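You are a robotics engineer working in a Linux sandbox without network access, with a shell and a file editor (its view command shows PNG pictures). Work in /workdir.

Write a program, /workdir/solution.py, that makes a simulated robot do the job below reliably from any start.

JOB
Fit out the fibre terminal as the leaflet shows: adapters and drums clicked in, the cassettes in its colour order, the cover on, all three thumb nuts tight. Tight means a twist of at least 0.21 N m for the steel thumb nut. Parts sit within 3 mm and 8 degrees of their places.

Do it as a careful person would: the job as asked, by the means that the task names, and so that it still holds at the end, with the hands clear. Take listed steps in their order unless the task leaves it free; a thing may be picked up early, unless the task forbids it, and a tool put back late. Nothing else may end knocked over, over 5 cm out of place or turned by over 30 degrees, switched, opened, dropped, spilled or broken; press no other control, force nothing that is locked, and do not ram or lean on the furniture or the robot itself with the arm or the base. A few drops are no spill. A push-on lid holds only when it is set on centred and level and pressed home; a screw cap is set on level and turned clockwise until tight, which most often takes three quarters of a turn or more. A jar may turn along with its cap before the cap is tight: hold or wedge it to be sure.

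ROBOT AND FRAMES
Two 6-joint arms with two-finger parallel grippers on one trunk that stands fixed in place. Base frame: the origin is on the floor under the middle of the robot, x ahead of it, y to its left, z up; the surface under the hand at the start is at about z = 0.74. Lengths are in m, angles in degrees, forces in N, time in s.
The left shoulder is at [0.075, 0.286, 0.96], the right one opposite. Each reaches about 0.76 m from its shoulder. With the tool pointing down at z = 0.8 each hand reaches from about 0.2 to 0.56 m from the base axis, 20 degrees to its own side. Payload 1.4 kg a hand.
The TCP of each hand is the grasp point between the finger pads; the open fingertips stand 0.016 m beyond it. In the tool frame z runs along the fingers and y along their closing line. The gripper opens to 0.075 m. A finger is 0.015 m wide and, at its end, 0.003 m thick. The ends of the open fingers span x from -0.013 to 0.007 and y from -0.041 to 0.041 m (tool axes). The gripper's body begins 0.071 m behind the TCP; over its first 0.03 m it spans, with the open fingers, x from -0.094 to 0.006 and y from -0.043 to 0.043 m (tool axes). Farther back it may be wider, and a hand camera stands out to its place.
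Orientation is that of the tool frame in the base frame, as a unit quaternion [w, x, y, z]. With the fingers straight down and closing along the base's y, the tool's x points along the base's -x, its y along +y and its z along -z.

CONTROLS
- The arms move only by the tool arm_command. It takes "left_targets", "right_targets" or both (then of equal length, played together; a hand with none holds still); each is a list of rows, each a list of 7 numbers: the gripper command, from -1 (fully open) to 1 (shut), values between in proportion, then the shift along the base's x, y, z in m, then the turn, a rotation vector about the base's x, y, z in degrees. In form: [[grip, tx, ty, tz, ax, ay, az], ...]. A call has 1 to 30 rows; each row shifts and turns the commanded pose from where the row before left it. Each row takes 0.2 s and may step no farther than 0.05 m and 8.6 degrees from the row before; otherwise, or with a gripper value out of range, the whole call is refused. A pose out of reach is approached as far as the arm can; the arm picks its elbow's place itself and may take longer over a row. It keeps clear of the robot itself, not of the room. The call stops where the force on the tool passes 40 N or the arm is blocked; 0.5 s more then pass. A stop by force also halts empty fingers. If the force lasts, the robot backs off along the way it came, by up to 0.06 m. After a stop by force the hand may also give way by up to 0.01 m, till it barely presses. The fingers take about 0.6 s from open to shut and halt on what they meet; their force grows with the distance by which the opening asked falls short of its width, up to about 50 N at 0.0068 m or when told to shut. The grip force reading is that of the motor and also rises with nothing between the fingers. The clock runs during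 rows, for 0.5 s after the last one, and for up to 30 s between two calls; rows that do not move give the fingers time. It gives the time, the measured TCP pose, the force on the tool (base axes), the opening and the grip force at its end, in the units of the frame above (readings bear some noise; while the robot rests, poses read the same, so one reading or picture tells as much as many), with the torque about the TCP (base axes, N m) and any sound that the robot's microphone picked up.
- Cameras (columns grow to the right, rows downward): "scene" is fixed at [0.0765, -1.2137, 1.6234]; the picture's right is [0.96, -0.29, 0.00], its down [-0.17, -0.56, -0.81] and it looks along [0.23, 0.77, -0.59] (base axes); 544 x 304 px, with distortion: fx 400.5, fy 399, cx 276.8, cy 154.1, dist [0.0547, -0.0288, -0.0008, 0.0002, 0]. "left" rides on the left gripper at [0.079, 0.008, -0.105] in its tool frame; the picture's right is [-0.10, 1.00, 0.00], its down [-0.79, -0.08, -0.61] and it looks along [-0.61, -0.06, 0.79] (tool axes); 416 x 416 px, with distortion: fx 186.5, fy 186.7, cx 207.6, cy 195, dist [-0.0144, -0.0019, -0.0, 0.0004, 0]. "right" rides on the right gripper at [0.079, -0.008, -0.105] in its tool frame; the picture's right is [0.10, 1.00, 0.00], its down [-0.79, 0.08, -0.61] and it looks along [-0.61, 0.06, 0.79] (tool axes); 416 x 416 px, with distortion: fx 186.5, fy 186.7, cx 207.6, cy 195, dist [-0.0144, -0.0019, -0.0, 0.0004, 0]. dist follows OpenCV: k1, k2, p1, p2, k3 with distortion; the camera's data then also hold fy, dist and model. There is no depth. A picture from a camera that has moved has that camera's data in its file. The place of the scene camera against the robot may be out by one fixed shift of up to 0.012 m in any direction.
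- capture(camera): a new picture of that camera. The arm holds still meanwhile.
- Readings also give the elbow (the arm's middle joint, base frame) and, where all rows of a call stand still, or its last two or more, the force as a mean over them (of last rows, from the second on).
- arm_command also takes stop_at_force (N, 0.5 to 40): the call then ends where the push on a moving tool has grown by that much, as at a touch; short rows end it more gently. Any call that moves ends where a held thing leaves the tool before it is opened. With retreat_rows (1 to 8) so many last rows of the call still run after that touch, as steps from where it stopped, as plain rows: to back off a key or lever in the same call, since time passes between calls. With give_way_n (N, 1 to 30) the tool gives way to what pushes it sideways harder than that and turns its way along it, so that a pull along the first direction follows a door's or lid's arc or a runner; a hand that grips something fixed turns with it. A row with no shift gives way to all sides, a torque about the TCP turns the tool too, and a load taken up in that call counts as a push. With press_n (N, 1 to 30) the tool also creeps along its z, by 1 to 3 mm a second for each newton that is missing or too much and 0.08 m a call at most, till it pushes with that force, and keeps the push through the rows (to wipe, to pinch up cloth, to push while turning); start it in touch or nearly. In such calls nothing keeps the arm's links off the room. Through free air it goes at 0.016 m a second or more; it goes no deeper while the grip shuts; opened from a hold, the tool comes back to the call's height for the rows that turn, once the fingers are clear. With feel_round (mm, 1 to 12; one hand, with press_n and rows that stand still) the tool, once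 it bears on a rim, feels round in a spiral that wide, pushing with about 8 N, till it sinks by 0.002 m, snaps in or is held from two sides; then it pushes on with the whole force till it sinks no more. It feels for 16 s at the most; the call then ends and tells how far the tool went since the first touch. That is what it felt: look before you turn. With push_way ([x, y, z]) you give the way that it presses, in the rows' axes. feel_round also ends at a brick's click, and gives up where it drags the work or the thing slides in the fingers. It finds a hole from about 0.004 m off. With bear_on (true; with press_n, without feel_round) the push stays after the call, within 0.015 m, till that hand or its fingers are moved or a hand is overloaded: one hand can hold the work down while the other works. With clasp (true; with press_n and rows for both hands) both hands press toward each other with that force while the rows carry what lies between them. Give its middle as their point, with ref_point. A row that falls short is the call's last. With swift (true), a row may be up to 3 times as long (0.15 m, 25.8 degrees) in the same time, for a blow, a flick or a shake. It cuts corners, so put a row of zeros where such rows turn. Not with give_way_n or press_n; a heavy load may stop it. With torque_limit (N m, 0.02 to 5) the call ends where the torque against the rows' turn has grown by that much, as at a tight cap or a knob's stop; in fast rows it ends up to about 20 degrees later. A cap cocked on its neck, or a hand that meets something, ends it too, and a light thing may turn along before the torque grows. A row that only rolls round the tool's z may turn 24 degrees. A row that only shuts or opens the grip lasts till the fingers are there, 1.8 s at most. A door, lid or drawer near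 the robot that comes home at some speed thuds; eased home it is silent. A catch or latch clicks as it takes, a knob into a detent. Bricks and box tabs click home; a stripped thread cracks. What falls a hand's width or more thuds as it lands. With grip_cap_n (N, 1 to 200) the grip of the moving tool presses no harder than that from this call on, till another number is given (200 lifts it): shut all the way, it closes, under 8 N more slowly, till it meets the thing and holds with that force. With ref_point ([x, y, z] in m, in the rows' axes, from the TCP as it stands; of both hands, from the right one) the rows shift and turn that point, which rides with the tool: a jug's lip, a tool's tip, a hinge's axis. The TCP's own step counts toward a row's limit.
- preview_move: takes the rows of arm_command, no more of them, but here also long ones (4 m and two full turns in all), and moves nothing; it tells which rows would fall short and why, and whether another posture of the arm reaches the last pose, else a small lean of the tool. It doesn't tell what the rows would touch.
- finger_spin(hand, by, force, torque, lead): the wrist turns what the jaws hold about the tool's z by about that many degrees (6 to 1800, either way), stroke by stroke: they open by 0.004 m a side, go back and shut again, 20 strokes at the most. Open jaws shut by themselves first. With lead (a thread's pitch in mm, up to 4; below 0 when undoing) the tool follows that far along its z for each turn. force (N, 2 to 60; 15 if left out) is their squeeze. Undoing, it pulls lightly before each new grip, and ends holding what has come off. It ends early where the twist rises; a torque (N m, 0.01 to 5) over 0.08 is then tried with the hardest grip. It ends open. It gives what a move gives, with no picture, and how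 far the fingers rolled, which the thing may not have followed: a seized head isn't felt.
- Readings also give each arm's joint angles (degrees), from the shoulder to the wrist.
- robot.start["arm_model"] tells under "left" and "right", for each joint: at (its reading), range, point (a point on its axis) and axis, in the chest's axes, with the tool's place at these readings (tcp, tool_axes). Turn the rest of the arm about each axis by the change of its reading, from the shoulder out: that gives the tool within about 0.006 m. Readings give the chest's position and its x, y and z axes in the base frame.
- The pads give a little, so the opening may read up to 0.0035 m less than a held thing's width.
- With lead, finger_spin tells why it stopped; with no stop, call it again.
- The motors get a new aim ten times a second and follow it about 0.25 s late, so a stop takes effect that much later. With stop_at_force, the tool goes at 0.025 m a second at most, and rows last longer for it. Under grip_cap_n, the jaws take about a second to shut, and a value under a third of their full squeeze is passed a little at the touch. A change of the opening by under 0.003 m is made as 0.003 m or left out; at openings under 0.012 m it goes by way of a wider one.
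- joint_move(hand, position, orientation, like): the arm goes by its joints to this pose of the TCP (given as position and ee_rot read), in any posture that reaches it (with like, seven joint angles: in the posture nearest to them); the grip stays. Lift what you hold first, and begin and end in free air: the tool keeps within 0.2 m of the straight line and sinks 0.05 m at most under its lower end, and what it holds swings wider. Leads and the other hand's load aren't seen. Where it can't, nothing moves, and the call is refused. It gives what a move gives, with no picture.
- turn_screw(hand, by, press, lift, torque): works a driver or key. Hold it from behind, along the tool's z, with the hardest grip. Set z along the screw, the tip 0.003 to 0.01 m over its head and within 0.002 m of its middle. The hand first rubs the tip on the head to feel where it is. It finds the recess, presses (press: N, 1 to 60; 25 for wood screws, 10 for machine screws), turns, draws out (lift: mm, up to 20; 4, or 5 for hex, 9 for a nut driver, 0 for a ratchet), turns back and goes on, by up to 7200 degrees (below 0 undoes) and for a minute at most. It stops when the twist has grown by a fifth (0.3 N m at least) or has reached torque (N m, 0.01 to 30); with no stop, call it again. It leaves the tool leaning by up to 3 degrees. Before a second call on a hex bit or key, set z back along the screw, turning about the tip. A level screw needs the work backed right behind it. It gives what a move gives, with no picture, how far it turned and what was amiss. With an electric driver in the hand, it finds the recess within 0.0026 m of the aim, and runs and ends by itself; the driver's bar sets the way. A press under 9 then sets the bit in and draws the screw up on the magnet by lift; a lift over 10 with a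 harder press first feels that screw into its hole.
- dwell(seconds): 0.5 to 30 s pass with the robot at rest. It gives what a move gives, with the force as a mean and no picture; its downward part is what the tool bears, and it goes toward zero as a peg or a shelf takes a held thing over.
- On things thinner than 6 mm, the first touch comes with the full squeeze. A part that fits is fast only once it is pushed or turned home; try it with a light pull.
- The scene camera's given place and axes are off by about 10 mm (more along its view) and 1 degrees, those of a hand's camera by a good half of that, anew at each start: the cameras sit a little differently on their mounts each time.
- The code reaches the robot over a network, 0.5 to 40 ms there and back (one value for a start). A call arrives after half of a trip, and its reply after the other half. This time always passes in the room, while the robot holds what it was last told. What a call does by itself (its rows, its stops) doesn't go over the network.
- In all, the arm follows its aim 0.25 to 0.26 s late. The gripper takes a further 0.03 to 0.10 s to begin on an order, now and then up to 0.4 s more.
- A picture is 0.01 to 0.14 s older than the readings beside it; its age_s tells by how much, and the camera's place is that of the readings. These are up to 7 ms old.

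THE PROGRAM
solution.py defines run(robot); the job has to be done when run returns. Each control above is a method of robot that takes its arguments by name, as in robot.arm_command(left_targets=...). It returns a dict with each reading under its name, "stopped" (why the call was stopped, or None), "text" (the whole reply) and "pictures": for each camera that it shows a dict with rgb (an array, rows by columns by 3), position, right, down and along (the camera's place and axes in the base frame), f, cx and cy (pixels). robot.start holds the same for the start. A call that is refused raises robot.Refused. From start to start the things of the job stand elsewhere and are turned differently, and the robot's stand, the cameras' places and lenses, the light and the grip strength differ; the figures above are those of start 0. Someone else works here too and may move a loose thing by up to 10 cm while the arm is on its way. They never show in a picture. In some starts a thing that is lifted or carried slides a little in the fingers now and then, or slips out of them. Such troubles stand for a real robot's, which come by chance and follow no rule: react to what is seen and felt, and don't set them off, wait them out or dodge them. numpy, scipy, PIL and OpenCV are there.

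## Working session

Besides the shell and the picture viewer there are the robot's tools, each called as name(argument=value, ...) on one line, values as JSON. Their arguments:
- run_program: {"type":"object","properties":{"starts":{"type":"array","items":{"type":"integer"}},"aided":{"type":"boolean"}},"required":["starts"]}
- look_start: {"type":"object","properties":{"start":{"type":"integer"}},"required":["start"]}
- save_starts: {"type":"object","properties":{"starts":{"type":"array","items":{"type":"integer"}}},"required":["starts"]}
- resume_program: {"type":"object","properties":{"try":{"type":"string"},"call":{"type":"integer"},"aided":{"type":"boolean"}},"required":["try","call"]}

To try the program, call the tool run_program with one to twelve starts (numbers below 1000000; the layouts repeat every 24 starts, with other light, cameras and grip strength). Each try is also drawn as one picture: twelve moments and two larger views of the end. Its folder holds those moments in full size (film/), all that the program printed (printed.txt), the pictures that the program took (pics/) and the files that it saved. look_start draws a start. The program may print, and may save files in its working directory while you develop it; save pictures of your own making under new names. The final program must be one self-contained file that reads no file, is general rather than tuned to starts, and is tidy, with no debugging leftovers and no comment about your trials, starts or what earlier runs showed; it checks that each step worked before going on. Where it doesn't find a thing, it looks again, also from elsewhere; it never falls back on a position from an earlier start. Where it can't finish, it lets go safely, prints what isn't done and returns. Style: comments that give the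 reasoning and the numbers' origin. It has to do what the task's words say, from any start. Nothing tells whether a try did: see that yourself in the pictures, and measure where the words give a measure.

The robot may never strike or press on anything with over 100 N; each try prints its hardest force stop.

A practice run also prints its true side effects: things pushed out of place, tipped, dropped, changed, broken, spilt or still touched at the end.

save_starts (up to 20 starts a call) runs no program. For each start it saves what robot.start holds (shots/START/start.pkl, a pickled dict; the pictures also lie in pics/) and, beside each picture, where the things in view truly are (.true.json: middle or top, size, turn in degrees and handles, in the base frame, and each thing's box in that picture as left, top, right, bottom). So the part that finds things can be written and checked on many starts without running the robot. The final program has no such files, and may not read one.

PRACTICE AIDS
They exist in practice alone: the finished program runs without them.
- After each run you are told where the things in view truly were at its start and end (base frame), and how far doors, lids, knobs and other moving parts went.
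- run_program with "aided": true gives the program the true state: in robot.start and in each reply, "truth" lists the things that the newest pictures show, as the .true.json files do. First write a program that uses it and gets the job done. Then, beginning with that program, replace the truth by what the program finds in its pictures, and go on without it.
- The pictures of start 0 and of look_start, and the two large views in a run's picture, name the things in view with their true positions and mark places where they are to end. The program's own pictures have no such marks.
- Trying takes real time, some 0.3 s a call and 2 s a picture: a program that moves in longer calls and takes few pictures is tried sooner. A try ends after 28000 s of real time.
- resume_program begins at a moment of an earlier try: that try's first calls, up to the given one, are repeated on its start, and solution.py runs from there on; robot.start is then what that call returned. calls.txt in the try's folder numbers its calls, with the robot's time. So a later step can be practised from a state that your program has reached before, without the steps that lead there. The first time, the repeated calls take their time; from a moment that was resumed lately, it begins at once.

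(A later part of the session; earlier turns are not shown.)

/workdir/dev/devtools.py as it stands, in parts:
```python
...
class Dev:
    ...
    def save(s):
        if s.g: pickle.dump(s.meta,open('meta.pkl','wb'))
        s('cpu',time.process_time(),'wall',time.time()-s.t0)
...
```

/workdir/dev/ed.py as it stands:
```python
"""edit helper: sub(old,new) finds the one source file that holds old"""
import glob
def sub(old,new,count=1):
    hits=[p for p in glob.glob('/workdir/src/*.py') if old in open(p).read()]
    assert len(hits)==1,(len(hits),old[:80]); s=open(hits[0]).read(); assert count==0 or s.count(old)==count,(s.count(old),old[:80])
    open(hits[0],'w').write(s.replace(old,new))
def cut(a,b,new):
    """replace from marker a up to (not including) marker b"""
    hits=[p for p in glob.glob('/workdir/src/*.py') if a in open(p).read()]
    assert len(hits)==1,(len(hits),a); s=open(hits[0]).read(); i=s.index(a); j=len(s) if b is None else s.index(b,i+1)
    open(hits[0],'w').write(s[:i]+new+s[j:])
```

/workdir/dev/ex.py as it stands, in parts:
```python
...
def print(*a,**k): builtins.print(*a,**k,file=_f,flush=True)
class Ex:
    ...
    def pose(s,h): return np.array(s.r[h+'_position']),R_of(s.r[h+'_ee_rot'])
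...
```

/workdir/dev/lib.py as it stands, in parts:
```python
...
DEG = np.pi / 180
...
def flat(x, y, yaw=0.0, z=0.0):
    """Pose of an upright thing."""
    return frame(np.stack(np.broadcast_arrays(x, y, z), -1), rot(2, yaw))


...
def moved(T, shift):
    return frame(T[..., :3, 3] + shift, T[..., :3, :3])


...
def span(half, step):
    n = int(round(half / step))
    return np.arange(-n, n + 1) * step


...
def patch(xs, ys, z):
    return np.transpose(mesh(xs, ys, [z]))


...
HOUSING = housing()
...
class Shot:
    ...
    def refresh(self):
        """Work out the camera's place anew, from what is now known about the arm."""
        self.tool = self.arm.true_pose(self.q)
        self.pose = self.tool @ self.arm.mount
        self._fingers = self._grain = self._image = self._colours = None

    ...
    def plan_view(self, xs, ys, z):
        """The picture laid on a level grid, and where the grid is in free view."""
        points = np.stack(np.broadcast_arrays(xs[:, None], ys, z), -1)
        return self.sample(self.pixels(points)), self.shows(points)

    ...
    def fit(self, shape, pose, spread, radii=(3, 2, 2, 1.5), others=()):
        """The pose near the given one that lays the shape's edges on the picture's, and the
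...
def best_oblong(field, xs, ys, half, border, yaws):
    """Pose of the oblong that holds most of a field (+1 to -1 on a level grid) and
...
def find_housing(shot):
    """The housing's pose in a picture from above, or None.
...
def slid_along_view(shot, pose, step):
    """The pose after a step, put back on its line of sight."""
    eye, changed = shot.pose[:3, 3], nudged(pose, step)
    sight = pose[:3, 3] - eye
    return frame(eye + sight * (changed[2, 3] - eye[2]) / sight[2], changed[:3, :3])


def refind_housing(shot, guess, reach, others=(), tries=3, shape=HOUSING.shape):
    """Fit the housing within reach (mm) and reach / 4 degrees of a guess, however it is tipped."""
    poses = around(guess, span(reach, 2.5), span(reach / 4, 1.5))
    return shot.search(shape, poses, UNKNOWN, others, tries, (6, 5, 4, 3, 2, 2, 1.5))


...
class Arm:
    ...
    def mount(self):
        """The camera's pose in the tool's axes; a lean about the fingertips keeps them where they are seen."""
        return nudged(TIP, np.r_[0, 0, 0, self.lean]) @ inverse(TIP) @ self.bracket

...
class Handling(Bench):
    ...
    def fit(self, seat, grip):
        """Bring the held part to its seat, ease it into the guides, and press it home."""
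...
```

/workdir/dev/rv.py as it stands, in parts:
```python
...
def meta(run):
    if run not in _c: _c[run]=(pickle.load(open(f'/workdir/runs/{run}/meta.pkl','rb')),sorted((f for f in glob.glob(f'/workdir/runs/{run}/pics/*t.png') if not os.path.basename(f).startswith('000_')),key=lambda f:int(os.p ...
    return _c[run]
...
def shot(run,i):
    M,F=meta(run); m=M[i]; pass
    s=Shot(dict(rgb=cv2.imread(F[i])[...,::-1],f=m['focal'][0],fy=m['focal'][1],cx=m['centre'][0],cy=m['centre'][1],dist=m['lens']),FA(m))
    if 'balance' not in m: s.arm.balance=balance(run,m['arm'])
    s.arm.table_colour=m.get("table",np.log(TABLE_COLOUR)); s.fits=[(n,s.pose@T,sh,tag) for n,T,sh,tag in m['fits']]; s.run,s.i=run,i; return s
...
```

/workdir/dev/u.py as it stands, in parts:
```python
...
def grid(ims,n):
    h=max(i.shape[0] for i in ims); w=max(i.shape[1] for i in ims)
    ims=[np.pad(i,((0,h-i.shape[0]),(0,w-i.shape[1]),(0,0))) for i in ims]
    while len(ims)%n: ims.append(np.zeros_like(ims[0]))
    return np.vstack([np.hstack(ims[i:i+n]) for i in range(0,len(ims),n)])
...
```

```bash
cd /workdir/dev; export OMP_NUM_THREADS=1; ./lg 024_start311 0 60; python rv.py 024_start311 0 1 2 3 k=1 n=4; sed -n '1,/^class Clues/p' ../src/d_vision*
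```

```text
[8s c4 p0] housing [24.6 23.9 -6.2 -6.4 -0.8 -5.6] 0.29
[18s c7 p1] housing [-22.2 19.5 -8 -3.1 -1 -2.5] 0.25
[28s c10 p2] housing [22.6 22.2 -3.2 -3.2 0.5 -3.2] 0.33
[38s c13 p3] housing [23.8 19 0.5 -0.4 -1 0.4] 0.25
[45s c15 p3] still moving [0.6 -0.2 2.2]
[46s c17 p4] housing [26.1 9 -5.8 -1.4 -1.6 -1.8] 0.27
[55s c20 p5] housing [21.7 27.2 5.2 0 -1 0.1] 0.3
[55s c20 p5] TROUBLE the housing is not to be seen


# ---------------------------------------------------------------- pictures

# Spreads (mm, radians) of what is known about a pose before a picture is fitted.
UNKNOWN = np.array([50, 50, 50, 0.3, 0.3, 0.3])
STANDING = np.array([50, 50, 1.0, 0.004, 0.004, 1.0])
LEANING = np.array([50, 50, 1.0, 0.15, 0.15, 1.0])
TABLE_COLOUR = np.array([160.0, 183, 190])  # in white light
# What will do to know a part again from close by, where the hand shades it and steel mirrors the hand.
AKIN = dict(orange="warm", brown="warm", yellow="warm", steel="grey")


class Shot:
    """One picture of a hand camera, with the state of its arm and the known things that hide the table."""

    def __init__(self, picture, arm, clutter=()):
        self.clutter = clutter
        self.rgb = np.ascontiguousarray(picture["rgb"])
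        self.size = np.array(self.rgb.shape[1::-1])
        self.focal = np.array([picture["f"], picture["fy"]])
        self.centre = np.array([picture["cx"], picture["cy"]])
        self.lens = np.array(picture["dist"], float)
        self.arm, self.q, self.opening = arm, arm.q.copy(), arm.opening
        self.refresh()

    def refresh(self):
        """Work out the camera's place anew, from what is now known about the arm."""
        self.tool = self.arm.true_pose(self.q)
        self.pose = self.tool @ self.arm.mount
        self._fingers = self._grain = self._image = self._colours = None

    @property
    def image(self):
        if self._image is None:
            # A channel that has run over may be as bright as the others.
            image = (self.rgb * self.arm.balance).astype(np.float32)
            self._image = cv2.GaussianBlur(np.where(self.rgb > 250, image.max(2, keepdims=True), image), (0, 0), 0.6)
        return self._image

    def ground(self):
        """Logarithms of the colours on the near part of the table, where no known thing hides it."""
        points = patch(np.arange(300, 760, 8), span(560, 8), 0)
        points = points[np.linalg.norm(points - self.pose[:3, 3], axis=1) < 2 * self.pose[2, 3]]
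        u, v = self.pixels(points[self.shows(points, self.clutter)]).astype(int).T
        return np.log(self.image[v, u] + 10)

    def white_balance(self):
        """Gains that undo the camera's colour cast. The table is the bluest of the large surfaces."""
        light = self.ground()
        light = light[light[:, 1] > np.median(light[:, 1]) - 0.4]
        order = np.argsort(light[:, 2] - light[:, 0])
        table = np.median(light[order[int(0.65 * len(order)):int(0.9 * len(order))]], 0)
        gains = (TABLE_COLOUR - 10) / (np.exp(table) - 10)
        return gains / gains.prod() ** (1 / 3)

    @property
    def fingers(self):
        """Mask of the pixels that the hand itself takes up."""
        if self._fingers is None:
            mask = np.zeros(self.rgb.shape[:2], np.uint8)
            for piece in hand_pieces(self.opening):
                corners = np.clip(self.pixels(apply(self.tool, piece)), -2000, 2000)
                cv2.fillConvexPoly(mask, cv2.convexHull((corners * 8).astype(np.int32)), 1, shift=3)
            self._fingers = cv2.dilate(mask, np.ones((3, 3))) > 0
        return self._fingers

    @property
    def grain(self):
        """Edge normals as complex numbers of twice their angle, of size near 1 at a clear edge."""
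        if self._grain is None:
            gx, gy = (cv2.Sobel(self.image, -1, *d, scale=1 / 8) for d in ((1, 0), (0, 1)))
            xx, yy, xy = (cv2.GaussianBlur(g.mean(2), (0, 0), 0.5) for g in (gx * gx, gy * gy, gx * gy))
            faint = 4.0  # grey levels a pixel; the grain of a bare surface stays below it
            self._grain = (xx - yy + 2j * xy) / (xx + yy + faint ** 2) * ~self.fingers
        return self._grain

    @property
    def colours(self):
        """Masks of the colours, judged against the blue of the table to undo cast and exposure.

        The limits part the clusters that the parts' pixels form, from full glare to shade.
        """
        if self._colours is None:
            light, ground = np.log(self.image + 10), self.ground()
            r, g, b = ground.T
            table = ground[(b - r > 0.06) & (b - r < 0.35) & (abs(2 * g - r - b - 0.09) < 0.1) & (g > 4.4)]
            if len(table) > 150:
                self.arm.table_colour = np.median(table[table[:, 1] >= np.percentile(table[:, 1], 40)], 0)
            r, g, b = np.moveaxis(light - self.arm.table_colour, -1, 0)
            cool, lime, bright = b - r, g - (r + b) / 2, (r + g + b) / 3
            warm = cool < -0.32
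            green = ~warm & (lime > 0.09 + 0.3 * np.maximum(cool, 0))
            blue = ~green & (cool > 0.03) & ((lime < 0.12 * cool - 0.045) | (cool > 0.5))
            R, G, B = np.moveaxis(np.exp(light - self.arm.table_colour) * TABLE_COLOUR, -1, 0)
            yellow = warm & (G - B > 0.62 * (R - B)) & (bright > 0.1 + 0.6 * cool)
            red, dull = (cool < -0.38) & ~yellow, bright < 0.45 * cool - 0.03
            plain = ~green & ~blue & (cool > -0.38)
            self._colours = dict(
                green=green, blue=blue, yellow=yellow, orange=red & ~dull, brown=red & dull,
                black=plain & (bright < np.where(cool < -0.06, -0.28, -0.6)),
                pale=plain & ~yellow & (cool < -0.09) & (bright > -0.28),
                table=plain & (cool > -0.08) & (bright > -0.45))
            self._colours.update(steel=self._colours["pale"], warm=warm, plain=plain, grey=plain & (cool < -0.07),
                                 light=plain & (cool < -0.07) & (bright > -0.6))
        return self._colours

    def pixels(self, points):
        local = (points - self.pose[:3, 3]) @ self.pose[:3, :3]
        depth = np.maximum(local[..., 2], 1.0)
        x, y = local[..., 0] / depth, local[..., 1] / depth
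        r = np.minimum(x * x + y * y, 4)
        k1, k2, p1, p2 = self.lens[:4]
        gain = 1 + k1 * r + k2 * r * r
        u = x * gain + 2 * p1 * x * y + p2 * (r + 2 * x * x)
        v = y * gain + 2 * p2 * x * y + p1 * (r + 2 * y * y)
        return np.stack([u, v], -1) * self.focal + self.centre

    def plan_view(self, xs, ys, z):
        """The picture laid on a level grid, and where the grid is in free view."""
        points = np.stack(np.broadcast_arrays(xs[:, None], ys, z), -1)
        return self.sample(self.pixels(points)), self.shows(points)

    def sample(self, uv, image=None):
        return cv2.remap(self.image if image is None else image, uv.astype(np.float32), None,
                         cv2.INTER_CUBIC, borderMode=cv2.BORDER_REPLICATE)

    def shows(self, points, others=()):
        """Which points are in the picture and hidden neither by the hand nor by other things."""
        uv = self.pixels(points)
        seen = (uv > 2).all(-1) & (uv < self.size - 3).all(-1)
        u, v = np.rint(uv[seen]).astype(int).T
        seen[seen] = ~self.fingers[v, u]
        for shape, pose in others:
            back = inverse(pose)
            seen[seen] = ~shape.hides(apply(back, self.pose[:3, 3]), apply(back, points[seen]), 0.3)
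        return seen

    def visible(self, shape, pose, others=()):
        edges = shape.edges(apply(inverse(pose), self.pose[:3, 3]))
        seen = self.shows(apply(pose, edges[0]), others)
        return [part[seen] for part in edges]

    def normals(self, pose, points, ways):
        """Pixels of edge points, the edges' normals there, and pixels per mm along them."""
        uv = self.pixels(apply(pose, points))
        along = self.pixels(apply(pose, points + ways)) - uv
        scale = np.linalg.norm(along, axis=-1) + 1e-9
        return uv, along[..., ::-1] * [-1, 1] / scale[..., None], scale

    def measure(self, pose, points, ways, runs, radius):
        """For each edge point: how far the picture's edge lies off it (pixels), the weight
        of that finding, and how the point moves across its edge with a step of the pose."""
        uv, normal, scale = self.normals(pose, points, ways)
        offsets = span(radius + 0.5, 0.5)
        profile = self.sample(uv[:, None] + normal[:, None] * offsets[:, None])
        slope, offsets = profile[:, 2:] - profile[:, :-2], offsets[1:-1]
        # Averaging with the neighbours on the same edge brings out faint edges.
        joined = (runs[1:] == runs[:-1]).astype(np.float32)
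        total = slope.copy()
        total[1:] += slope[:-1] * joined[:, None, None]
        total[:-1] += slope[1:] * joined[:, None, None]
        g = np.sqrt((total ** 2).mean(2)) / (1 + np.r_[0, joined] + np.r_[joined, 0])[:, None]
        peak = (g[:, 1:-1] >= g[:, :-2]) & (g[:, 1:-1] > np.maximum(g[:, 2:], 2))
        appeal = peak * np.sqrt(g[:, 1:-1]) * np.exp(-0.5 * (offsets[1:-1] / (0.6 * radius)) ** 2)
        best, row, found = appeal.argmax(1) + 1, np.arange(len(g)), peak.any(1)
        a, b, c = g[row, best - 1], g[row, best], g[row, best + 1]
        off = found * (offsets[best] + 0.25 * (a - c) / np.minimum(a - 2 * b + c, -1e-6))
        weight = found * np.minimum(b / 20, 1) * np.minimum(scale, 1)
        relative = inverse(self.pose) @ pose
        local = apply(relative, points)
        pull = normal * self.focal / local[:, 2:]
        pull = np.c_[pull, -(pull * local[:, :2]).sum(1) / local[:, 2]] @ relative[:3, :3]
        return off, weight, np.c_[pull, np.cross(points, pull)]

    def fit(self, shape, pose, spread, radii=(3, 2, 2, 1.5), others=()):
        """The pose near the given one that lays the shape's edges on the picture's, and the
        share of its edge points that then lie within 0.8 pixel of one.

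        The spread is six numbers in the shape's axes, or six steps that are each as likely.
        """
        anchor, spread = pose, np.diag(spread) if np.ndim(spread) == 1 else np.array(spread)
        prior = np.linalg.inv(spread.T @ spread)
        for i, radius in enumerate(radii):
            if i % 3 == 0:
                edges = self.visible(shape, pose, others)
            if len(edges[0]) < 12:
                return pose, 0.0
            off, weight, J = self.measure(pose, *edges, radius)
            step, back = np.zeros(6), prior @ step_to(pose, anchor)
            for width in (0.6, 0.25, 0.2, 0.2):
                w = weight / (1 + ((off - J @ step) / (radius * width)) ** 2) ** 1.5
                step = np.linalg.solve(J.T @ (J * w[:, None]) + prior, J.T @ (w * off) + back)
            pose = nudged(pose, step)
        return pose, float(np.mean((abs(off - J @ step) < 0.8) & (weight > 0)))

    def scan(self, shape, poses, others=(), most=160):
        """How well the shape's edges agree with the picture at each of many similar poses."""
        points, ways, _ = self.visible(shape, poses[len(poses) // 2], others)
        if len(points) < 12:
            return np.zeros(len(poses))
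        thinned = slice(None, None, len(points) // most + 1)
        uv, normal, _ = self.normals(poses, points[thinned], ways[thinned])
        u, v = np.moveaxis(np.clip(np.rint(uv), 0, self.size - 1).astype(int), -1, 0)
        return (self.grain[v, u] * (normal[..., 0] - 1j * normal[..., 1]) ** 2).real.mean(-1)

    def search(self, shape, poses, spread, others=(), tries=3, radii=(3, 2, 2, 1.5)):
        """Fit from the most promising of many poses; the best result and its share of edges."""
        scores = self.scan(shape, poses, others)
        corners = self.pixels(apply(poses, [shape.low, shape.high])).reshape(len(poses), -1)
        results = []
        for _ in range(tries):
            i = scores.argmax()
            results.append(self.fit(shape, poses[i], spread, radii, others))
            scores[abs(corners - corners[i]).max(1) < 3] = -1
        return max(results, key=lambda result: result[1])


def best_oblong(field, xs, ys, half, border, yaws):
    """Pose of the oblong that holds most of a field (+1 to -1 on a level grid) and
    has least of it in a border, between the given distances, round it."""
    reach = span(np.hypot(*half) + border[1], xs[1] - xs[0])
    grid = np.stack(np.broadcast_arrays(reach[:, None], reach, 0), -1)
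    found = []
    for yaw in np.multiply(yaws, DEG):
        beyond = (abs(grid @ rot(2, yaw))[..., :2] - half).max(-1)
        inside, outside = beyond < 0, (beyond > border[0]) & (beyond < border[1])
        kernel = inside / inside.sum() - 0.7 * outside / outside.sum()
        score = cv2.filter2D(field.astype(np.float32), -1, kernel.astype(np.float32), borderType=cv2.BORDER_CONSTANT)
        i, j = np.unravel_index(score.argmax(), score.shape)
        found.append((score[i, j], xs[i], ys[j], yaw))
    return flat(*max(found)[1:])


def find_housing(shot):
    """The housing's pose in a picture from above, or None.

    It is sought as a pale, colourless oblong on the blue table; the fit of its
    inner ribs and pins then tells it from the leaflet and shows how it is turned.
    """
    xs, ys = np.arange(200, 900, 6), np.arange(-500, 500, 6)
    view, seen = shot.plan_view(xs, ys, 15)
    blueness = (view[..., 2] - view[..., 0]) / (view.mean(-1) + 10)
    pale = (blueness < np.percentile(blueness[seen], 75) / 3) & (view.min(-1) > 90)
    pale &= np.hypot(xs[:, None] - shot.pose[0, 3], ys - shot.pose[1, 3]) < 1.3 * shot.pose[2, 3] + 150
    guess = best_oblong(np.where(pale, 1, -1) * seen * (xs[:, None] < 800), xs, ys, HOUSING.half, (5, 25), range(0, 180, 6))
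    results = [refind_housing(shot, guess @ flat(0, 0, quarter * 90 * DEG), 25, tries=2) for quarter in range(4)]
    # Before calibration the table may seem tipped by 6 degrees and 25 mm too high or low.
    doubts = [sign * size * np.eye(6)[i] for i, size in ((2, 15), (3, 5 * DEG), (4, 5 * DEG)) for sign in (1, -1)]
    for doubt, (pose, _) in itertools.product(doubts, list(results)):
        if max(share for _, share in results) < 0.75:
            results.append(refind_housing(shot, slid_along_view(shot, pose, doubt), 10, tries=1))
    pose, share = max(results, key=lambda result: result[1])
    DEV.fit(shot, 'housing', pose, share, 'find')  #dbg
    return pose if share > 0.7 else None


def slid_along_view(shot, pose, step):
    """The pose after a step, put back on its line of sight."""
    eye, changed = shot.pose[:3, 3], nudged(pose, step)
    sight = pose[:3, 3] - eye
    return frame(eye + sight * (changed[2, 3] - eye[2]) / sight[2], changed[:3, :3])


def refind_housing(shot, guess, reach, others=(), tries=3, shape=HOUSING.shape):
    """Fit the housing within reach (mm) and reach / 4 degrees of a guess, however it is tipped."""
    poses = around(guess, span(reach, 2.5), span(reach / 4, 1.5))
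    return shot.search(shape, poses, UNKNOWN, others, tries, (6, 5, 4, 3, 2, 2, 1.5))


def paint_match(shot, kind, poses, others=(), akin=False):
    """How well the kind's colours lie at each pose, up to 1, and whether it would be in view.

    Its marks should show their colours, and a border round the first should not.
    """
    def hits(colour, points):
        points = apply(poses, points)
        seen = shot.shows(points, others)
        u, v = np.moveaxis(np.rint(shot.pixels(points) * seen[..., None]).astype(int), -1, 0)
        return np.array([shot.colours[AKIN.get(colour, colour) if akin else colour][v, u] & seen, seen])

    def share(hit, seen):
        return hit.sum(1) / np.maximum(seen.sum(1), 1), seen.mean(1)

    colour, points = kind.marks[0]
    ways = circle(24) if kind.round else circle(24) / abs(circle(24)).max(1, keepdims=True)
    border = (points.mean(0) + ways * (np.ptp(points, axis=0) / 2 + 7)) * [1, 1, 0]
    top, foot = (hits(colour, border + (LID if kind is COVER else z) * UP) for z in (kind.height, 0))
    # On the camera's side the part's flank shows, so there the border lies at its foot.
    # From close by it is less clear which side that is, and both heights have to agree.
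    middle = apply(poses, [points.mean(0)])
    facing = ((apply(poses, border) - middle) * (shot.pose[:3, 3] - middle))[..., :2].sum(-1) > 0
    spill, border_seen = share(*(top & foot if akin else np.where(facing, foot, top)))
    shares, seen = np.array([share(*hits(colour, points)) for colour, points in kind.marks]).transpose(1, 0, 2)
    return (shares[0] + shares.mean(0)) / 2 - 2 * spill, (seen.min(0) > 0.5) & (seen[0] > 0.8) & (border_seen > 0.6)


def best_painted(shot, kind, poses, others=(), akin=False):
    """The middle one of the poses at which the kind's colours lie best, and its match."""
    match = paint_match(shot, kind, poses, others, akin)[0]
    best = np.flatnonzero(match > match.max() - 0.03)
    corners = apply(poses[best], kind.corners).reshape(len(best), -1)
    i = best[np.linalg.norm(corners - corners.mean(0), axis=1).argmin()]
    return poses[i], match[i]


def spot(shot, kind, z, others=()):
    """Poses at the height z where the picture shows the kind's colours, with their matches."""
    colour, points = kind.marks[0]
    middle = points.mean(0)
    size = np.sqrt(np.prod(np.ptp(points[:, :2], axis=0) + 4))
    reach = span(max(1.3 * shot.pose[2, 3], 280), 2)
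    xs, ys = (shot.pose[i, 3] + reach for i in (0, 1))
    grid = np.stack(np.broadcast_arrays(xs[:, None], ys, z + middle[2]), -1)
    mask = shot.sample(shot.pixels(grid), shot.colours[colour].astype(np.float32)) * shot.shows(grid)
    blobs = cv2.GaussianBlur(mask, (0, 0), size / 7) - 0.8 * cv2.GaussianBlur(mask, (0, 0), size / 3.5)
    peaks = np.argwhere((blobs == cv2.dilate(blobs, np.ones((9, 9)))) & (blobs > 0.2))
    found = []
    for i, j in sorted(peaks, key=lambda peak: -blobs[tuple(peak)])[:2 * kind.count + 8]:
        turns = [0] if kind.round else span(175, 7) if kind is COVER else span(85, 15)
        step = max(3, size / 10)
        poses = around(flat(xs[i], ys[j], 0, z), span(max(3 * step, 11), step), turns) @ frame(-middle * [1, 1, 0])
        pose, match = best_painted(shot, kind, poses)
        if match > 0.2:
            poses = around(pose, span(step, step / 3), [0] if kind.round else span(12, 3))
            pose = best_painted(shot, kind, poses)[0]
            match, seen = paint_match(shot, kind, pose[None], others)
            found += [(match[0], pose)] if seen[0] and match[0] > 0.35 else []
    found.sort(key=lambda spot: -spot[0])
    return [spot for i, spot in enumerate(found) if all(apart(spot[1], p) > 1.4 * kind.radius for _, p in found[:i])]


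# ------------------------------------------------------------ fallen parts

class Clues:
```

View /workdir/v/a.png

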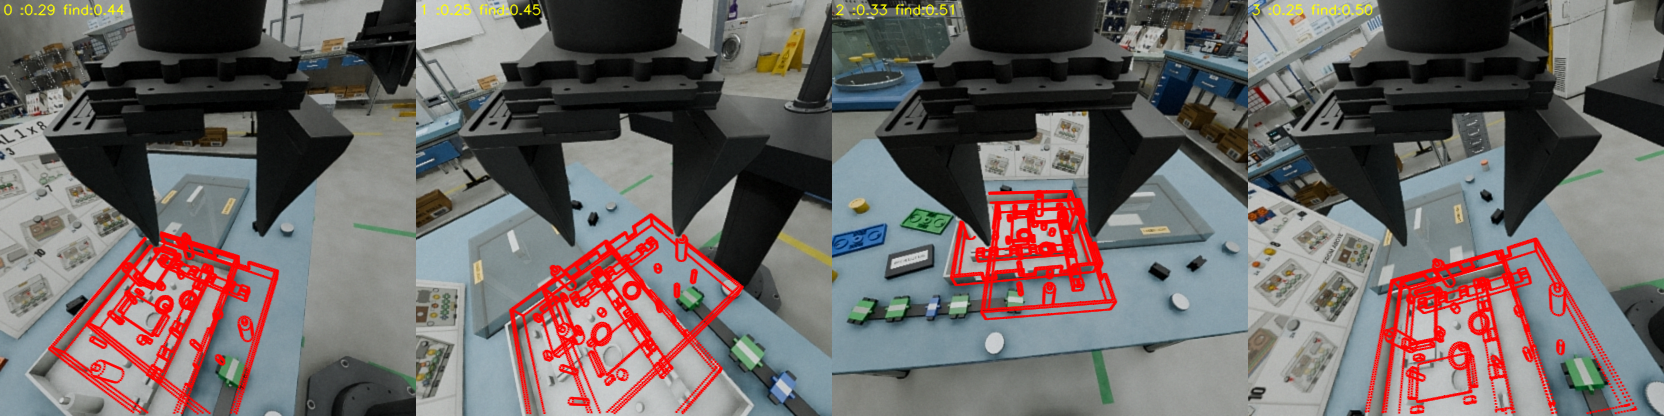

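```bash
cd /workdir/dev; export OMP_NUM_THREADS=1; cat > t64.py <<'E'
from rv import *
run='024_start311'; ims=[]
for i in (0,1,2,3):
    s=shot(run,i); xs, ys = np.arange(200, 900, 6), np.arange(-500, 500, 6)
    view_, seen = s.plan_view(xs, ys, 15)
    blueness = (view_[..., 2] - view_[..., 0]) / (view_.mean(-1) + 10)
    pale = (blueness < np.percentile(blueness[seen], 75) / 3) & (view_.min(-1) > 90)
    pale &= np.hypot(xs[:, None] - s.pose[0, 3], ys - s.pose[1, 3]) < 1.3 * s.pose[2, 3] + 150
    g = best_oblong(np.where(pale, 1, -1) * seen * (xs[:, None] < 800), xs, ys, HOUSING.half, (5, 25), range(0, 180, 6))
    print(i,DEV.xyw(g),[(DEV.xyw(f[1]).tolist(),round(f[2],2)) for f in s.fits],s.arm.balance,s.arm.mount[:3,3])
    im=np.clip(view_*seen[...,None],0,255).astype(np.uint8); im2=im.copy(); im2[pale&seen]=(255,0,0); ims.append(cv2.resize(np.vstack([im,im2]),None,fx=2,fy=2))
    best=max((refind_housing(s,slid_along_view(s,flat(593+dx,93+dy,-89*DEG),np.r_[0,0,z,a*DEG,b*DEG,0]),25,tries=1) for dx in (0,) for dy in (0,) for z in(-20,0,20) for a in(-6,0,6) for b in(-6,0,6)),key=lambda r:r[1]); print('   true',DEV.xyw(best[0]),best[1])
save('a',grid(ims,4))
E
python t64.py
```

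```text
0 [626  28   0   0   0] [([565, 24, -6, -6, 6], 0.29), ([611, 38, -91, -5, 7], 0.44)] [1. 1. 1.] [  77.7    8.6 -102.4]
   true [603  72 -91  10   3] 0.8821260180025718
1 [614  22 174   0   0] [([518, 19, -2, -8, 3], 0.25), ([604, 39, -91, 5, 3], 0.45)] [1. 1. 1.] [  77.7    8.6 -102.4]
   true [606  75 -91  12   3] 0.8729626078619367
2 [626  28   0   0   0] [([563, 22, -3, -3, 3], 0.33), ([604, 60, -89, 8, 4], 0.51)] [1. 1. 1.] [  77.7    8.6 -102.4]
   true [601  68 -92  11   4] 0.8859878154917319
3 [626  28   0   0   0] [([564, 19, 0, 1, 1], 0.25), ([603, 49, -91, 11, 3], 0.5)] [1. 1. 1.] [  77.7    8.6 -102.4]
   true [604  74 -91  11   3] 0.8718840579710145
```

View /workdir/v/a.png

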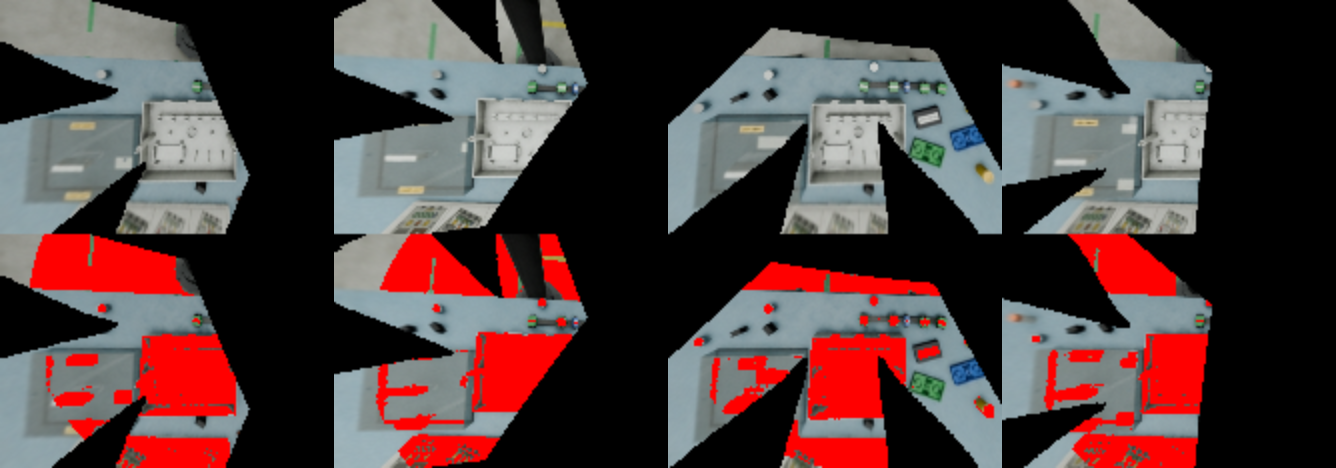

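```bash
cd /workdir/dev; export OMP_NUM_THREADS=1; cat > /tmp/e.py <<'E'
from ed import *
cut("    results = [refind_housing(shot, guess @ flat(0, 0, quarter","    pose, share = max(results, key=lambda result: result[1])\n    DEV.fit(shot, 'housing', pose, share, 'find')","""    results = [(guess, 0)]

    def attempt(pose, reach, tries):
        if results[0][1] < 0.75:
            results.append(refind_housing(shot, pose, reach, tries=tries))
            results.sort(key=lambda result: -result[1])

    # The oblong may be 50 mm off where the picture cuts a part of the housing away.
    for shift in sorted(patch(span(45, 45), span(45, 45), 0), key=np.linalg.norm):
        for quarter in range(4):
            attempt(moved(guess, shift) @ flat(0, 0, quarter * 90 * DEG), 25, 2)
    # Before calibration the table may seem tipped by 6 degrees and 25 mm too high or low.
    doubts = [sign * size * np.eye(6)[i] for i, size in ((2, 15), (3, 5 * DEG), (4, 5 * DEG)) for sign in (1, -1)]
    for (pose, _), doubt in itertools.product(results[:6], doubts):
        attempt(slid_along_view(shot, pose, doubt), 10, 1)
""")
sub("""    pose, share = max(results, key=lambda result: result[1])
    DEV.fit(shot, 'housing', pose, share, 'find')""","""    pose, share = results[0]
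    DEV.fit(shot, 'housing', pose, share, 'find')""")
E
PYTHONPATH=. python /tmp/e.py; ../build; cat > t65.py <<'E'
from rv import *; import time,io
DEV.f=io.StringIO()
for run in sorted(os.path.basename(d) for d in glob.glob('/workdir/runs/02[24]_*'))[int(sys.argv[1])::2]:
    M=meta(run)[0]; H=next(t for t in M[0]['truth'] if 'housing' in t['name']); out=[]
    for i in ([0,1,2,3] if '311' in run else [0]):
        s=shot(run,i); s.arm.offsets=np.zeros(6); s.refresh(); t=time.time(); P=find_housing(s)
        out.append((None if P is None else (DEV.xyw(P)[:3]-[H['centre'][0]*1e3,H['centre'][1]*1e3,H['yaw']]).round().astype(int).tolist(),round(time.time()-t,1)))
    print(run,out,flush=True)
E
(python t65.py 0 > o1.txt 2>&1 &); python t65.py 1 > o2.txt 2>&1; sleep 8; cat o1.txt o2.txt; grep -E "stock (blue ad|green ad)|table|TROUBLE|PLAN| lie " ../runs/024_start309/log.txt | cut -c1-150 | head -40
```

```text
022_start265 [([-5, -2, 2], 1.4)]
022_start267 [([0, -19, -3], 1.4)]
022_start269 [([10, -2, 3], 1.4)]
022_start271 [([-2, -2, 2], 1.4)]
022_start273 [([-8, -6, 4], 0.6)]
022_start275 [([-4, -12, 0], 1.4)]
024_start301 [([0, -1, -3], 1.5)]
024_start303 [([5, -1, 1], 1.4)]
024_start305 [([-6, 3, 1], 0.5)]
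024_start307 [([9, -5, 1], 1.5)]
024_start309 [([3, -6, 5], 20.2)]
022_start266 [([3, 1, -3], 0.7)]
022_start268 [([-8, -19, 2], 1.5)]
022_start270 [([-14, 25, -2], 1.4)]
022_start272 [([5, -17, 1], 1.5)]
022_start274 [([5, -13, 2], 7.2)]
022_start276 [([0, 3, 1], 1.4)]
024_start302 [([-6, 14, -1], 1.4)]
024_start304 [([-2, 1, 3], 1.4)]
024_start306 [([26, -15, 5], 1.3)]
024_start308 [([-9, 12, 3], 1.3)]
024_start310 [([-13, 16, -1], 19.6)]
024_start312 [([14, -14, 2], 1.2)]
[131s c88 p27] table [ 264 -665  904 -200] strip [150 799  86   0   0] leaflet [ 846  -71 -102    0    0]
[302s c176 p54] lie blue adapter [ 561 -205 -179   32    3] [0.18, 0.2, -0.35]
[341s c185 p57] lie blue adapter [ 415 -201   13   37   38] [0.31, 0.32, -0.35]
[388s c195 p60] lie blue adapter [ 563 -194   -3   13    3] [0.31, 0.5, -0.35]
[428s c204 p63] lie blue adapter [ 392 -322   37    5    3] [0.29, 0.13, 0.36]
[428s c204 p63] TROUBLE the blue adapter is not to be seen
[533s c252 p78] lie blue adapter [ 617 -452  137   15   88] [0.18, -0.35, 0.16]
[565s c261 p81] lie blue adapter [ 509 -203  -18   35    4] [0.13, 0.39, -0.35]
[608s c270 p84] lie blue adapter [ 496 -206    1   30    1] [-0.35, 0.28, -0.29]
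[648s c279 p87] lie blue adapter [ 519 -326   99    0    1] [0.21, 0.27, -0.01]
[648s c279 p87] TROUBLE the blue adapter is not to be seen
[752s c327 p102] lie blue adapter [ 620 -436   23    2    0] [0.02, -0.35, 0.22]
```

```bash
cd /workdir/dev; export OMP_NUM_THREADS=1; python rv.py 024_start309 16 17 22 23 k=1 n=4 raw=1
```

```text
(no output)
```

View /workdir/v/a.png

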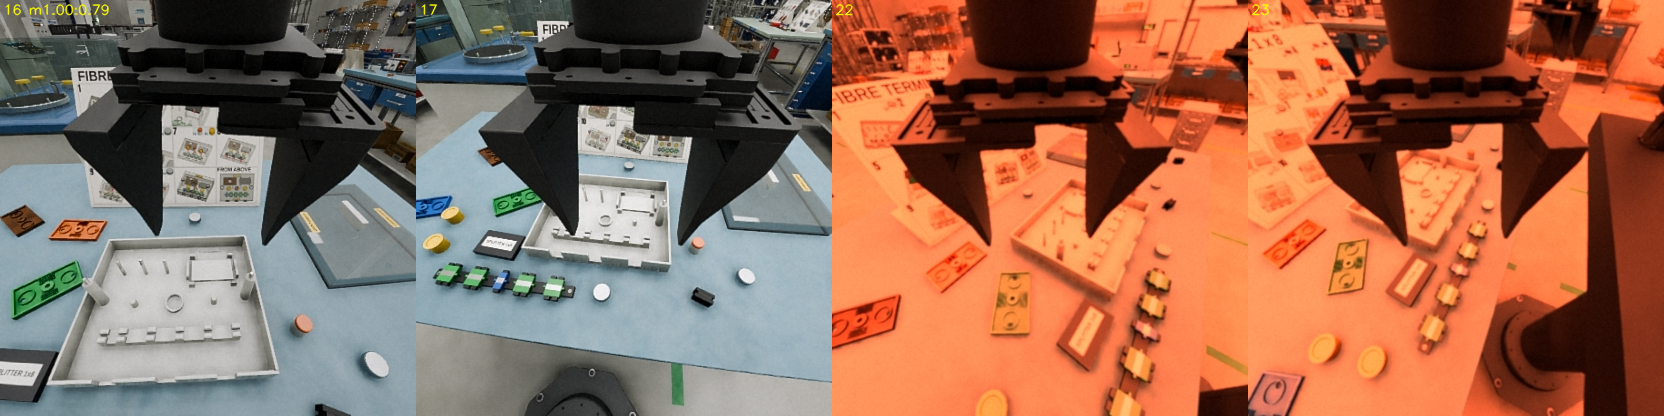

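```bash
cd /workdir/dev; export OMP_NUM_THREADS=1; cat o2.txt | tail -3; cat o1.txt | tail -2; cat > t66.py <<'E'
from rv import *
for run in sorted(os.path.basename(d) for d in glob.glob('/workdir/runs/02[24]_*')):
    M=meta(run)[0]; print(run,[next((m['balance'].round(2).tolist() for m in M if m['arm']==a),0) for a in('left','right')],[np.exp(next((m['table'] for m in M[26::-1] if m['arm']==a),0)).round().tolist() for a in('left','right')])
d='/workdir/runs/024_start309/pics/'
save('a',grid([cv2.imread(f)[...,::-1] for f in (d+'000_left.png',d+'000_right.png',meta('024_start309')[1][22])],3))
E
python t66.py
```

```text
024_start308 [([-9, 12, 3], 1.3)]
024_start310 [([-13, 16, -1], 19.6)]
024_start312 [([14, -14, 2], 1.2)]
024_start309 [([3, -6, 5], 20.2)]
024_start311 [([10, -21, -2], 6.4), ([13, -18, -2], 6.0), ([8, -25, -3], 6.5), ([11, -19, -2], 6.5)]
022_start265 [[1.02, 0.99, 0.99], [1.02, 0.99, 0.99]] [[148.0, 165.0, 171.0], [160.0, 183.0, 190.0]]
022_start266 [[1.05, 0.99, 0.97], [1.08, 0.98, 0.94]] [[168.0, 191.0, 198.0], [160.0, 183.0, 190.0]]
022_start267 [[0.99, 0.99, 1.02], [0.95, 1.0, 1.05]] [[176.0, 197.0, 205.0], [160.0, 183.0, 190.0]]
022_start268 [[1.0, 1.0, 1.0], [1.02, 0.99, 0.98]] [[155.0, 174.0, 180.0], [160.0, 183.0, 190.0]]
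022_start269 [[1.02, 1.0, 0.99], [0.98, 1.0, 1.02]] [[160.0, 183.0, 190.0], [167.0, 184.0, 190.0]]
022_start270 [[1.05, 1.0, 0.96], [1.05, 0.99, 0.96]] [[173.0, 193.0, 199.0], [160.0, 183.0, 190.0]]
022_start271 [[1.08, 0.97, 0.95], [1.0, 0.99, 1.01]] [[178.0, 200.0, 208.0], [160.0, 183.0, 190.0]]
022_start272 [[1.02, 0.99, 0.99], [1.0, 1.01, 0.98]] [[172.0, 191.0, 197.0], [182.0, 207.0, 214.0]]
022_start273 [[0.99, 1.01, 1.01], [1.04, 1.0, 0.97]] [[162.0, 184.0, 191.0], [160.0, 183.0, 190.0]]
022_start274 [[0.96, 1.01, 1.03], [0.96, 1.01, 1.03]] [[218.0, 247.0, 256.0], [160.0, 183.0, 190.0]]
022_start275 [[1.04, 0.98, 0.98], [1.07, 0.97, 0.95]] [[153.0, 170.0, 176.0], [160.0, 183.0, 190.0]]
022_start276 [[0.96, 1.02, 1.02], [0.96, 0.99, 1.05]] [[162.0, 183.0, 190.0], [171.0, 191.0, 198.0]]
024_start301 [[0.97, 1.0, 1.03], [0.96, 1.01, 1.03]] [[191.0, 217.0, 224.0], [185.0, 210.0, 218.0]]
024_start302 [[1.1, 0.99, 0.92], [1.05, 0.99, 0.96]] [[164.0, 181.0, 186.0], [158.0, 173.0, 178.0]]
024_start303 [[1.01, 1.0, 0.99], [1.03, 0.99, 0.98]] [[160.0, 183.0, 190.0], [160.0, 183.0, 190.0]]
024_start304 [[1.06, 1.0, 0.95], [1.06, 1.0, 0.94]] [[160.0, 183.0, 190.0], [160.0, 183.0, 190.0]]
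024_start305 [[0.97, 1.02, 1.01], [0.97, 1.01, 1.02]] [[160.0, 183.0, 190.0], [160.0, 183.0, 190.0]]
024_start306 [[1.04, 0.99, 0.97], [1.0, 0.99, 1.01]] [[140.0, 155.0, 161.0], [160.0, 183.0, 190.0]]
024_start307 [[0.97, 1.0, 1.03], [1.01, 1.0, 0.99]] [[172.0, 193.0, 200.0], [163.0, 181.0, 187.0]]
024_start308 [[1.03, 1.0, 0.97], [1.04, 0.99, 0.97]] [[146.0, 163.0, 168.0], [160.0, 183.0, 190.0]]
024_start309 [[0.54, 1.05, 1.75], [1.0, 1.01, 0.99]] [[160.0, 183.0, 190.0], [160.0, 183.0, 190.0]]
024_start310 [[0.98, 0.99, 1.03], [0.99, 0.99, 1.02]] [[160.0, 183.0, 190.0], [160.0, 183.0, 190.0]]
024_start311 [[1.01, 1.0, 0.99], 0] [[160.0, 183.0, 190.0], 1.0]
024_start312 [[0.97, 1.01, 1.02], [0.97, 1.01, 1.02]] [[190.0, 214.0, 221.0], [177.0, 201.0, 208.0]]
```

View /workdir/v/a.png

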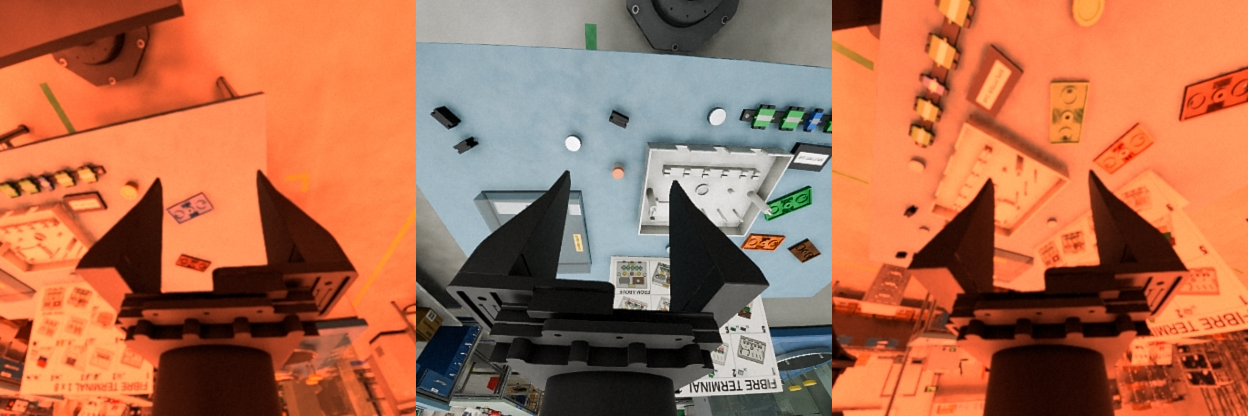

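```bash
cd /workdir/dev; export OMP_NUM_THREADS=1; cat > t67.py <<'E'
from rv import *; import mock
import json
seen={}
for d in sorted(glob.glob('/workdir/runs/*_start*'))+sorted(glob.glob('/workdir/shots/*')):
    st=int(d.split('start')[-1].split('/')[-1])
    if st in seen: continue
    for a in('left','right'):
        f=glob.glob(f'{d}/pics/000_{a}.png')
        if not f: continue
        im=cv2.imread(f[0])[...,::-1].astype(float); m=np.median(im[:200].reshape(-1,3),0); seen[st]=1
        if abs(np.log(m/m[1])-[-.03,0,0]).max()>.2 or (im[:200]>250).mean()>.1: print(d,a,m,(im[:200]>250).mean((0,1)).round(2).tolist())
print(len(seen))
im=cv2.imread(meta('024_start309')[1][22])[...,::-1]
for n,(u,v) in dict(table=(300,40),table2=(330,110),housing=(160,170),green=(240,95),blueada=(92,82),greenada=(100,40),split=(160,105),label=(165,75),drum=(255,10),brown=(390,92),orange=(295,150),strip=(92,62),floor=(15,100)).items(): print(n,im[v-1:v+2,u-1:u+2].mean((0,1)).round())
E
python t67.py
```

```text
/workdir/runs/012_start120 left [105. 133. 148.] [0.0, 0.0, 0.0]
/workdir/runs/012_start120 right [ 88. 113. 127.] [0.0, 0.0, 0.0]
/workdir/runs/013_start138 right [ 94. 126. 130.] [0.0, 0.0, 0.0]
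/workdir/runs/020_start235 right [145. 116.  91.] [0.0, 0.0, 0.0]
/workdir/runs/024_start309 left [254. 135.  75.] [0.73, 0.0, 0.0]
104
table [255. 144.  90.]
table2 [254. 151.  93.]
housing [255. 174. 102.]
green [254. 144.  63.]
blueada [241. 122.  95.]
greenada [230. 130.  57.]
split [231. 111.  62.]
label [252. 162.  94.]
drum [255. 166.  76.]
brown [243.  82.  34.]
orange [255. 124.  59.]
strip [254. 126.  78.]
floor [254. 146.  83.]
```

```bash
cd /workdir/dev; export OMP_NUM_THREADS=1; W=120 ./lg 024_start312 400 560 "PLAN|TROUBLE|landed|inside|truly|took|grip |INSPECT|wiggled" | head -70; ./sm 024_start312 | tail -22
```

```text
[401s c286 p67] INSPECT adapter 4 [-0.1 0 -0.1 0.1 -1.2 -0.1] 0.93
[401s c286 p67] PLAN fit adapter 5 right 8 0.35 0.58
[420s c297 p69] took green adapter error 0.99 37.1 [0.8 0 0.6 0 0.3 0]
[422s c300 p70] grip green adapter 37.1 [-0.1 -0.4 -0.4 0 5.1 0.4] 0.91 0.91 => [-0.3 -0.2 -0.2 0 1.3 0]
[426s c303 p71] grip green adapter 37.1 [-0.1 0 0.2 0.1 -1.3 -0.1] 0.9 0.91 => [0 0 0 0 -0.2 0]
[426s c303 p71] truly green adapter [0.8 -0.7 0.4] tilt 1 est 0.69
[430s c308 p72] grip green adapter 37.1 [-0.3 0 0.4 0 -0.6 0] 0.9 0.9 => [0 0 0 0 -0.1 0]
[430s c308 p72] truly green adapter [0.9 -0.6 1.1] tilt 1 est 0.08
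[434s c311 p72] landed [-1.5 0.8 2.7 -0.1 0 0.1] depth 7
[437s c312 p72] wiggled [0.1 1 2.7 -0.2 0.2 -0.3]
[440s c313 p72] wiggled [-0.3 -0.6 2.9 -0.3 0 -0.1]
[443s c314 p72] wiggled [-1.3 -4.8 2.7 -1.2 0.2 0.2]
[446s c318 p73] grip green adapter 37.1 [-0.4 -0.1 0.5 0 -1.6 0.1] 0.82 0.84 => [0 0 0 0 -0.3 0]
[446s c318 p73] truly green adapter [1.1 -0.3 0.6] tilt 1 est 0.23
[450s c322 p73] landed [-0.1 0.9 3.1 0 0.4 -0.2] depth 7
[453s c323 p73] wiggled [0 0.6 2.6 0 0.6 -0.5]
[456s c324 p73] wiggled [-1 -0.9 3 -0.3 0.6 -0.4]
[459s c325 p73] wiggled [1.3 -2.7 2.6 -0.7 0.3 -0.2]
[462s c329 p74] grip green adapter 37.1 [-0.1 0 0 0 0.4 0.3] 0.85 0.86 => [0 0 0 0 0.1 0]
[462s c329 p74] truly green adapter [1.6 0.1 1.2] tilt 1 est 0.4
[466s c333 p74] landed [-1.5 -0.2 3.1 0 0.3 0] depth 7
[469s c334 p74] wiggled [-0.4 -0.1 2.7 -0.2 0.3 -0.2]
[472s c335 p74] wiggled [-1.5 -1.1 2.7 -0.1 0.2 -0.3]
[475s c336 p74] wiggled [1.1 -6.3 3 -1.2 0 0]
[478s c340 p75] grip green adapter 37.1 [-0.3 0 0.3 0 0.4 0.3] 0.87 0.86 => [0 0 0 0 0.1 0]
[478s c340 p75] truly green adapter [0.7 -0.7 1] tilt 1 est 0.39
[482s c344 p75] landed [1.8 0.8 9 0 0.3 -0.3] depth 7
[485s c345 p75] wiggled [1.7 -1.6 9.1 -0.2 0.4 -0.5]
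[488s c346 p75] wiggled [5.6 -2.5 9.5 -0.6 -0.5 -0.2]
[492s c347 p75] wiggled [4.9 -4.5 7.9 -1.1 -0.1 0.2]
[495s c352 p76] grip green adapter 37.1 [-0.4 -0.1 0.4 0 1.1 0.2] 0.81 0.82 => [0 0 0 0 0.2 0]
[495s c352 p76] truly green adapter [1.5 -0.2 1.2] tilt 1 est 0.44
[499s c356 p76] landed [-4.4 0.7 9.3 0.1 0 -0.3] depth 7
[502s c357 p76] wiggled [-3.8 0.1 9.3 0 0.3 -0.5]
[506s c358 p76] wiggled [-2.1 -1.7 9.3 -0.4 0.2 -0.2]
[509s c359 p76] wiggled [-3.2 0.4 2.1 -0.1 0.5 -0.1]
[510s c361 p77] grip green adapter 37.1 [-0.1 0 0.2 0.1 0.9 0] 0.81 0.79 => [0 0 0 0 0.2 0]
[510s c361 p77] truly green adapter [1 0.1 0.5] tilt 0 est 0.84
[510s c361 p77] inside [-1.5 -10.3 2 -0.2 0.8 0]
[514s c365 p78] grip green adapter 37.1 [-0.4 0 0.6 0 -0.1 0.2] 0.83 0.85 => [0 0 0.1 0 0 0]
[514s c365 p78] truly green adapter [0.7 -0.7 0.4] tilt 0 est 0.62
[518s c369 p78] landed [3.4 -0.6 10.8 -0.1 0.2 0] depth 7
[521s c370 p78] wiggled [3.7 -0.7 10.7 -0.2 0.1 -0.3]
[524s c371 p78] wiggled [6.6 -3.2 10.7 -0.6 -0.7 -0.2]
[527s c372 p78] wiggled [3.6 -5.3 8.9 -1.3 0.5 -0.2]
[527s c372 p78] TROUBLE the adapter 5 does not enter its guides
[532s c376 p79] grip green adapter 37.1 [1 0.2 -1.1 0 -0.4 0] 0.94 0.94 => [0 0 -0.1 0 -0.1 0]
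[540s c384 p80] PLAN fit adapter 5 right 8 1.13 0.82
== 024_start312
[199s c126 p39] PLAN fit adapter 1 right 8 0.27 0.43
[249s c165 p46] INSPECT adapter 1 [-0. 0. 0.1 0.5 -0.3 0.] 0.86
[249s c165 p46] PLAN fit adapter 2 right 8 0.19 0.46
[300s c205 p53] INSPECT adapter 2 [-0. 0. 0.2 -0.3 -1. -0.2] 0.9
[300s c205 p53] PLAN fit adapter 3 right 8 0.25 0.49
[352s c244 p60] INSPECT adapter 3 [-0.1 0. 0.2 0.1 -0.9 0.2] 0.94
[352s c244 p60] PLAN fit adapter 4 right 8 0.3 0.54
[401s c286 p67] INSPECT adapter 4 [-0.1 -0. -0.1 0.1 -1.2 -0.1] 0.93
[401s c286 p67] PLAN fit adapter 5 right 8 0.35 0.58
[527s c372 p78] TROUBLE the adapter 5 does not enter its guides
[540s c384 p80] PLAN fit adapter 5 right 8 1.13 0.82
[674s c471 p91] TROUBLE the adapter 5 does not enter its guides
[686s c482 p93] PLAN fit adapter 5 right 8 1.85 1.48
[811s c568 p103] TROUBLE the adapter 5 does not enter its guides
[822s c580 p105] PLAN fit adapter 5 right 8 0.94 1.71
[956s c672 p117] TROUBLE the adapter 5 does not enter its guides
[971s c684 p119] PLAN fit adapter 5 right 8 1.55 1.29
[1095s c768 p130] TROUBLE the adapter 5 does not enter its guides
[1110s c780 p132] PLAN fit adapter 5 right 8 1.24 2.79
[1229s c862 p142] TROUBLE the adapter 5 does not enter its guides
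```

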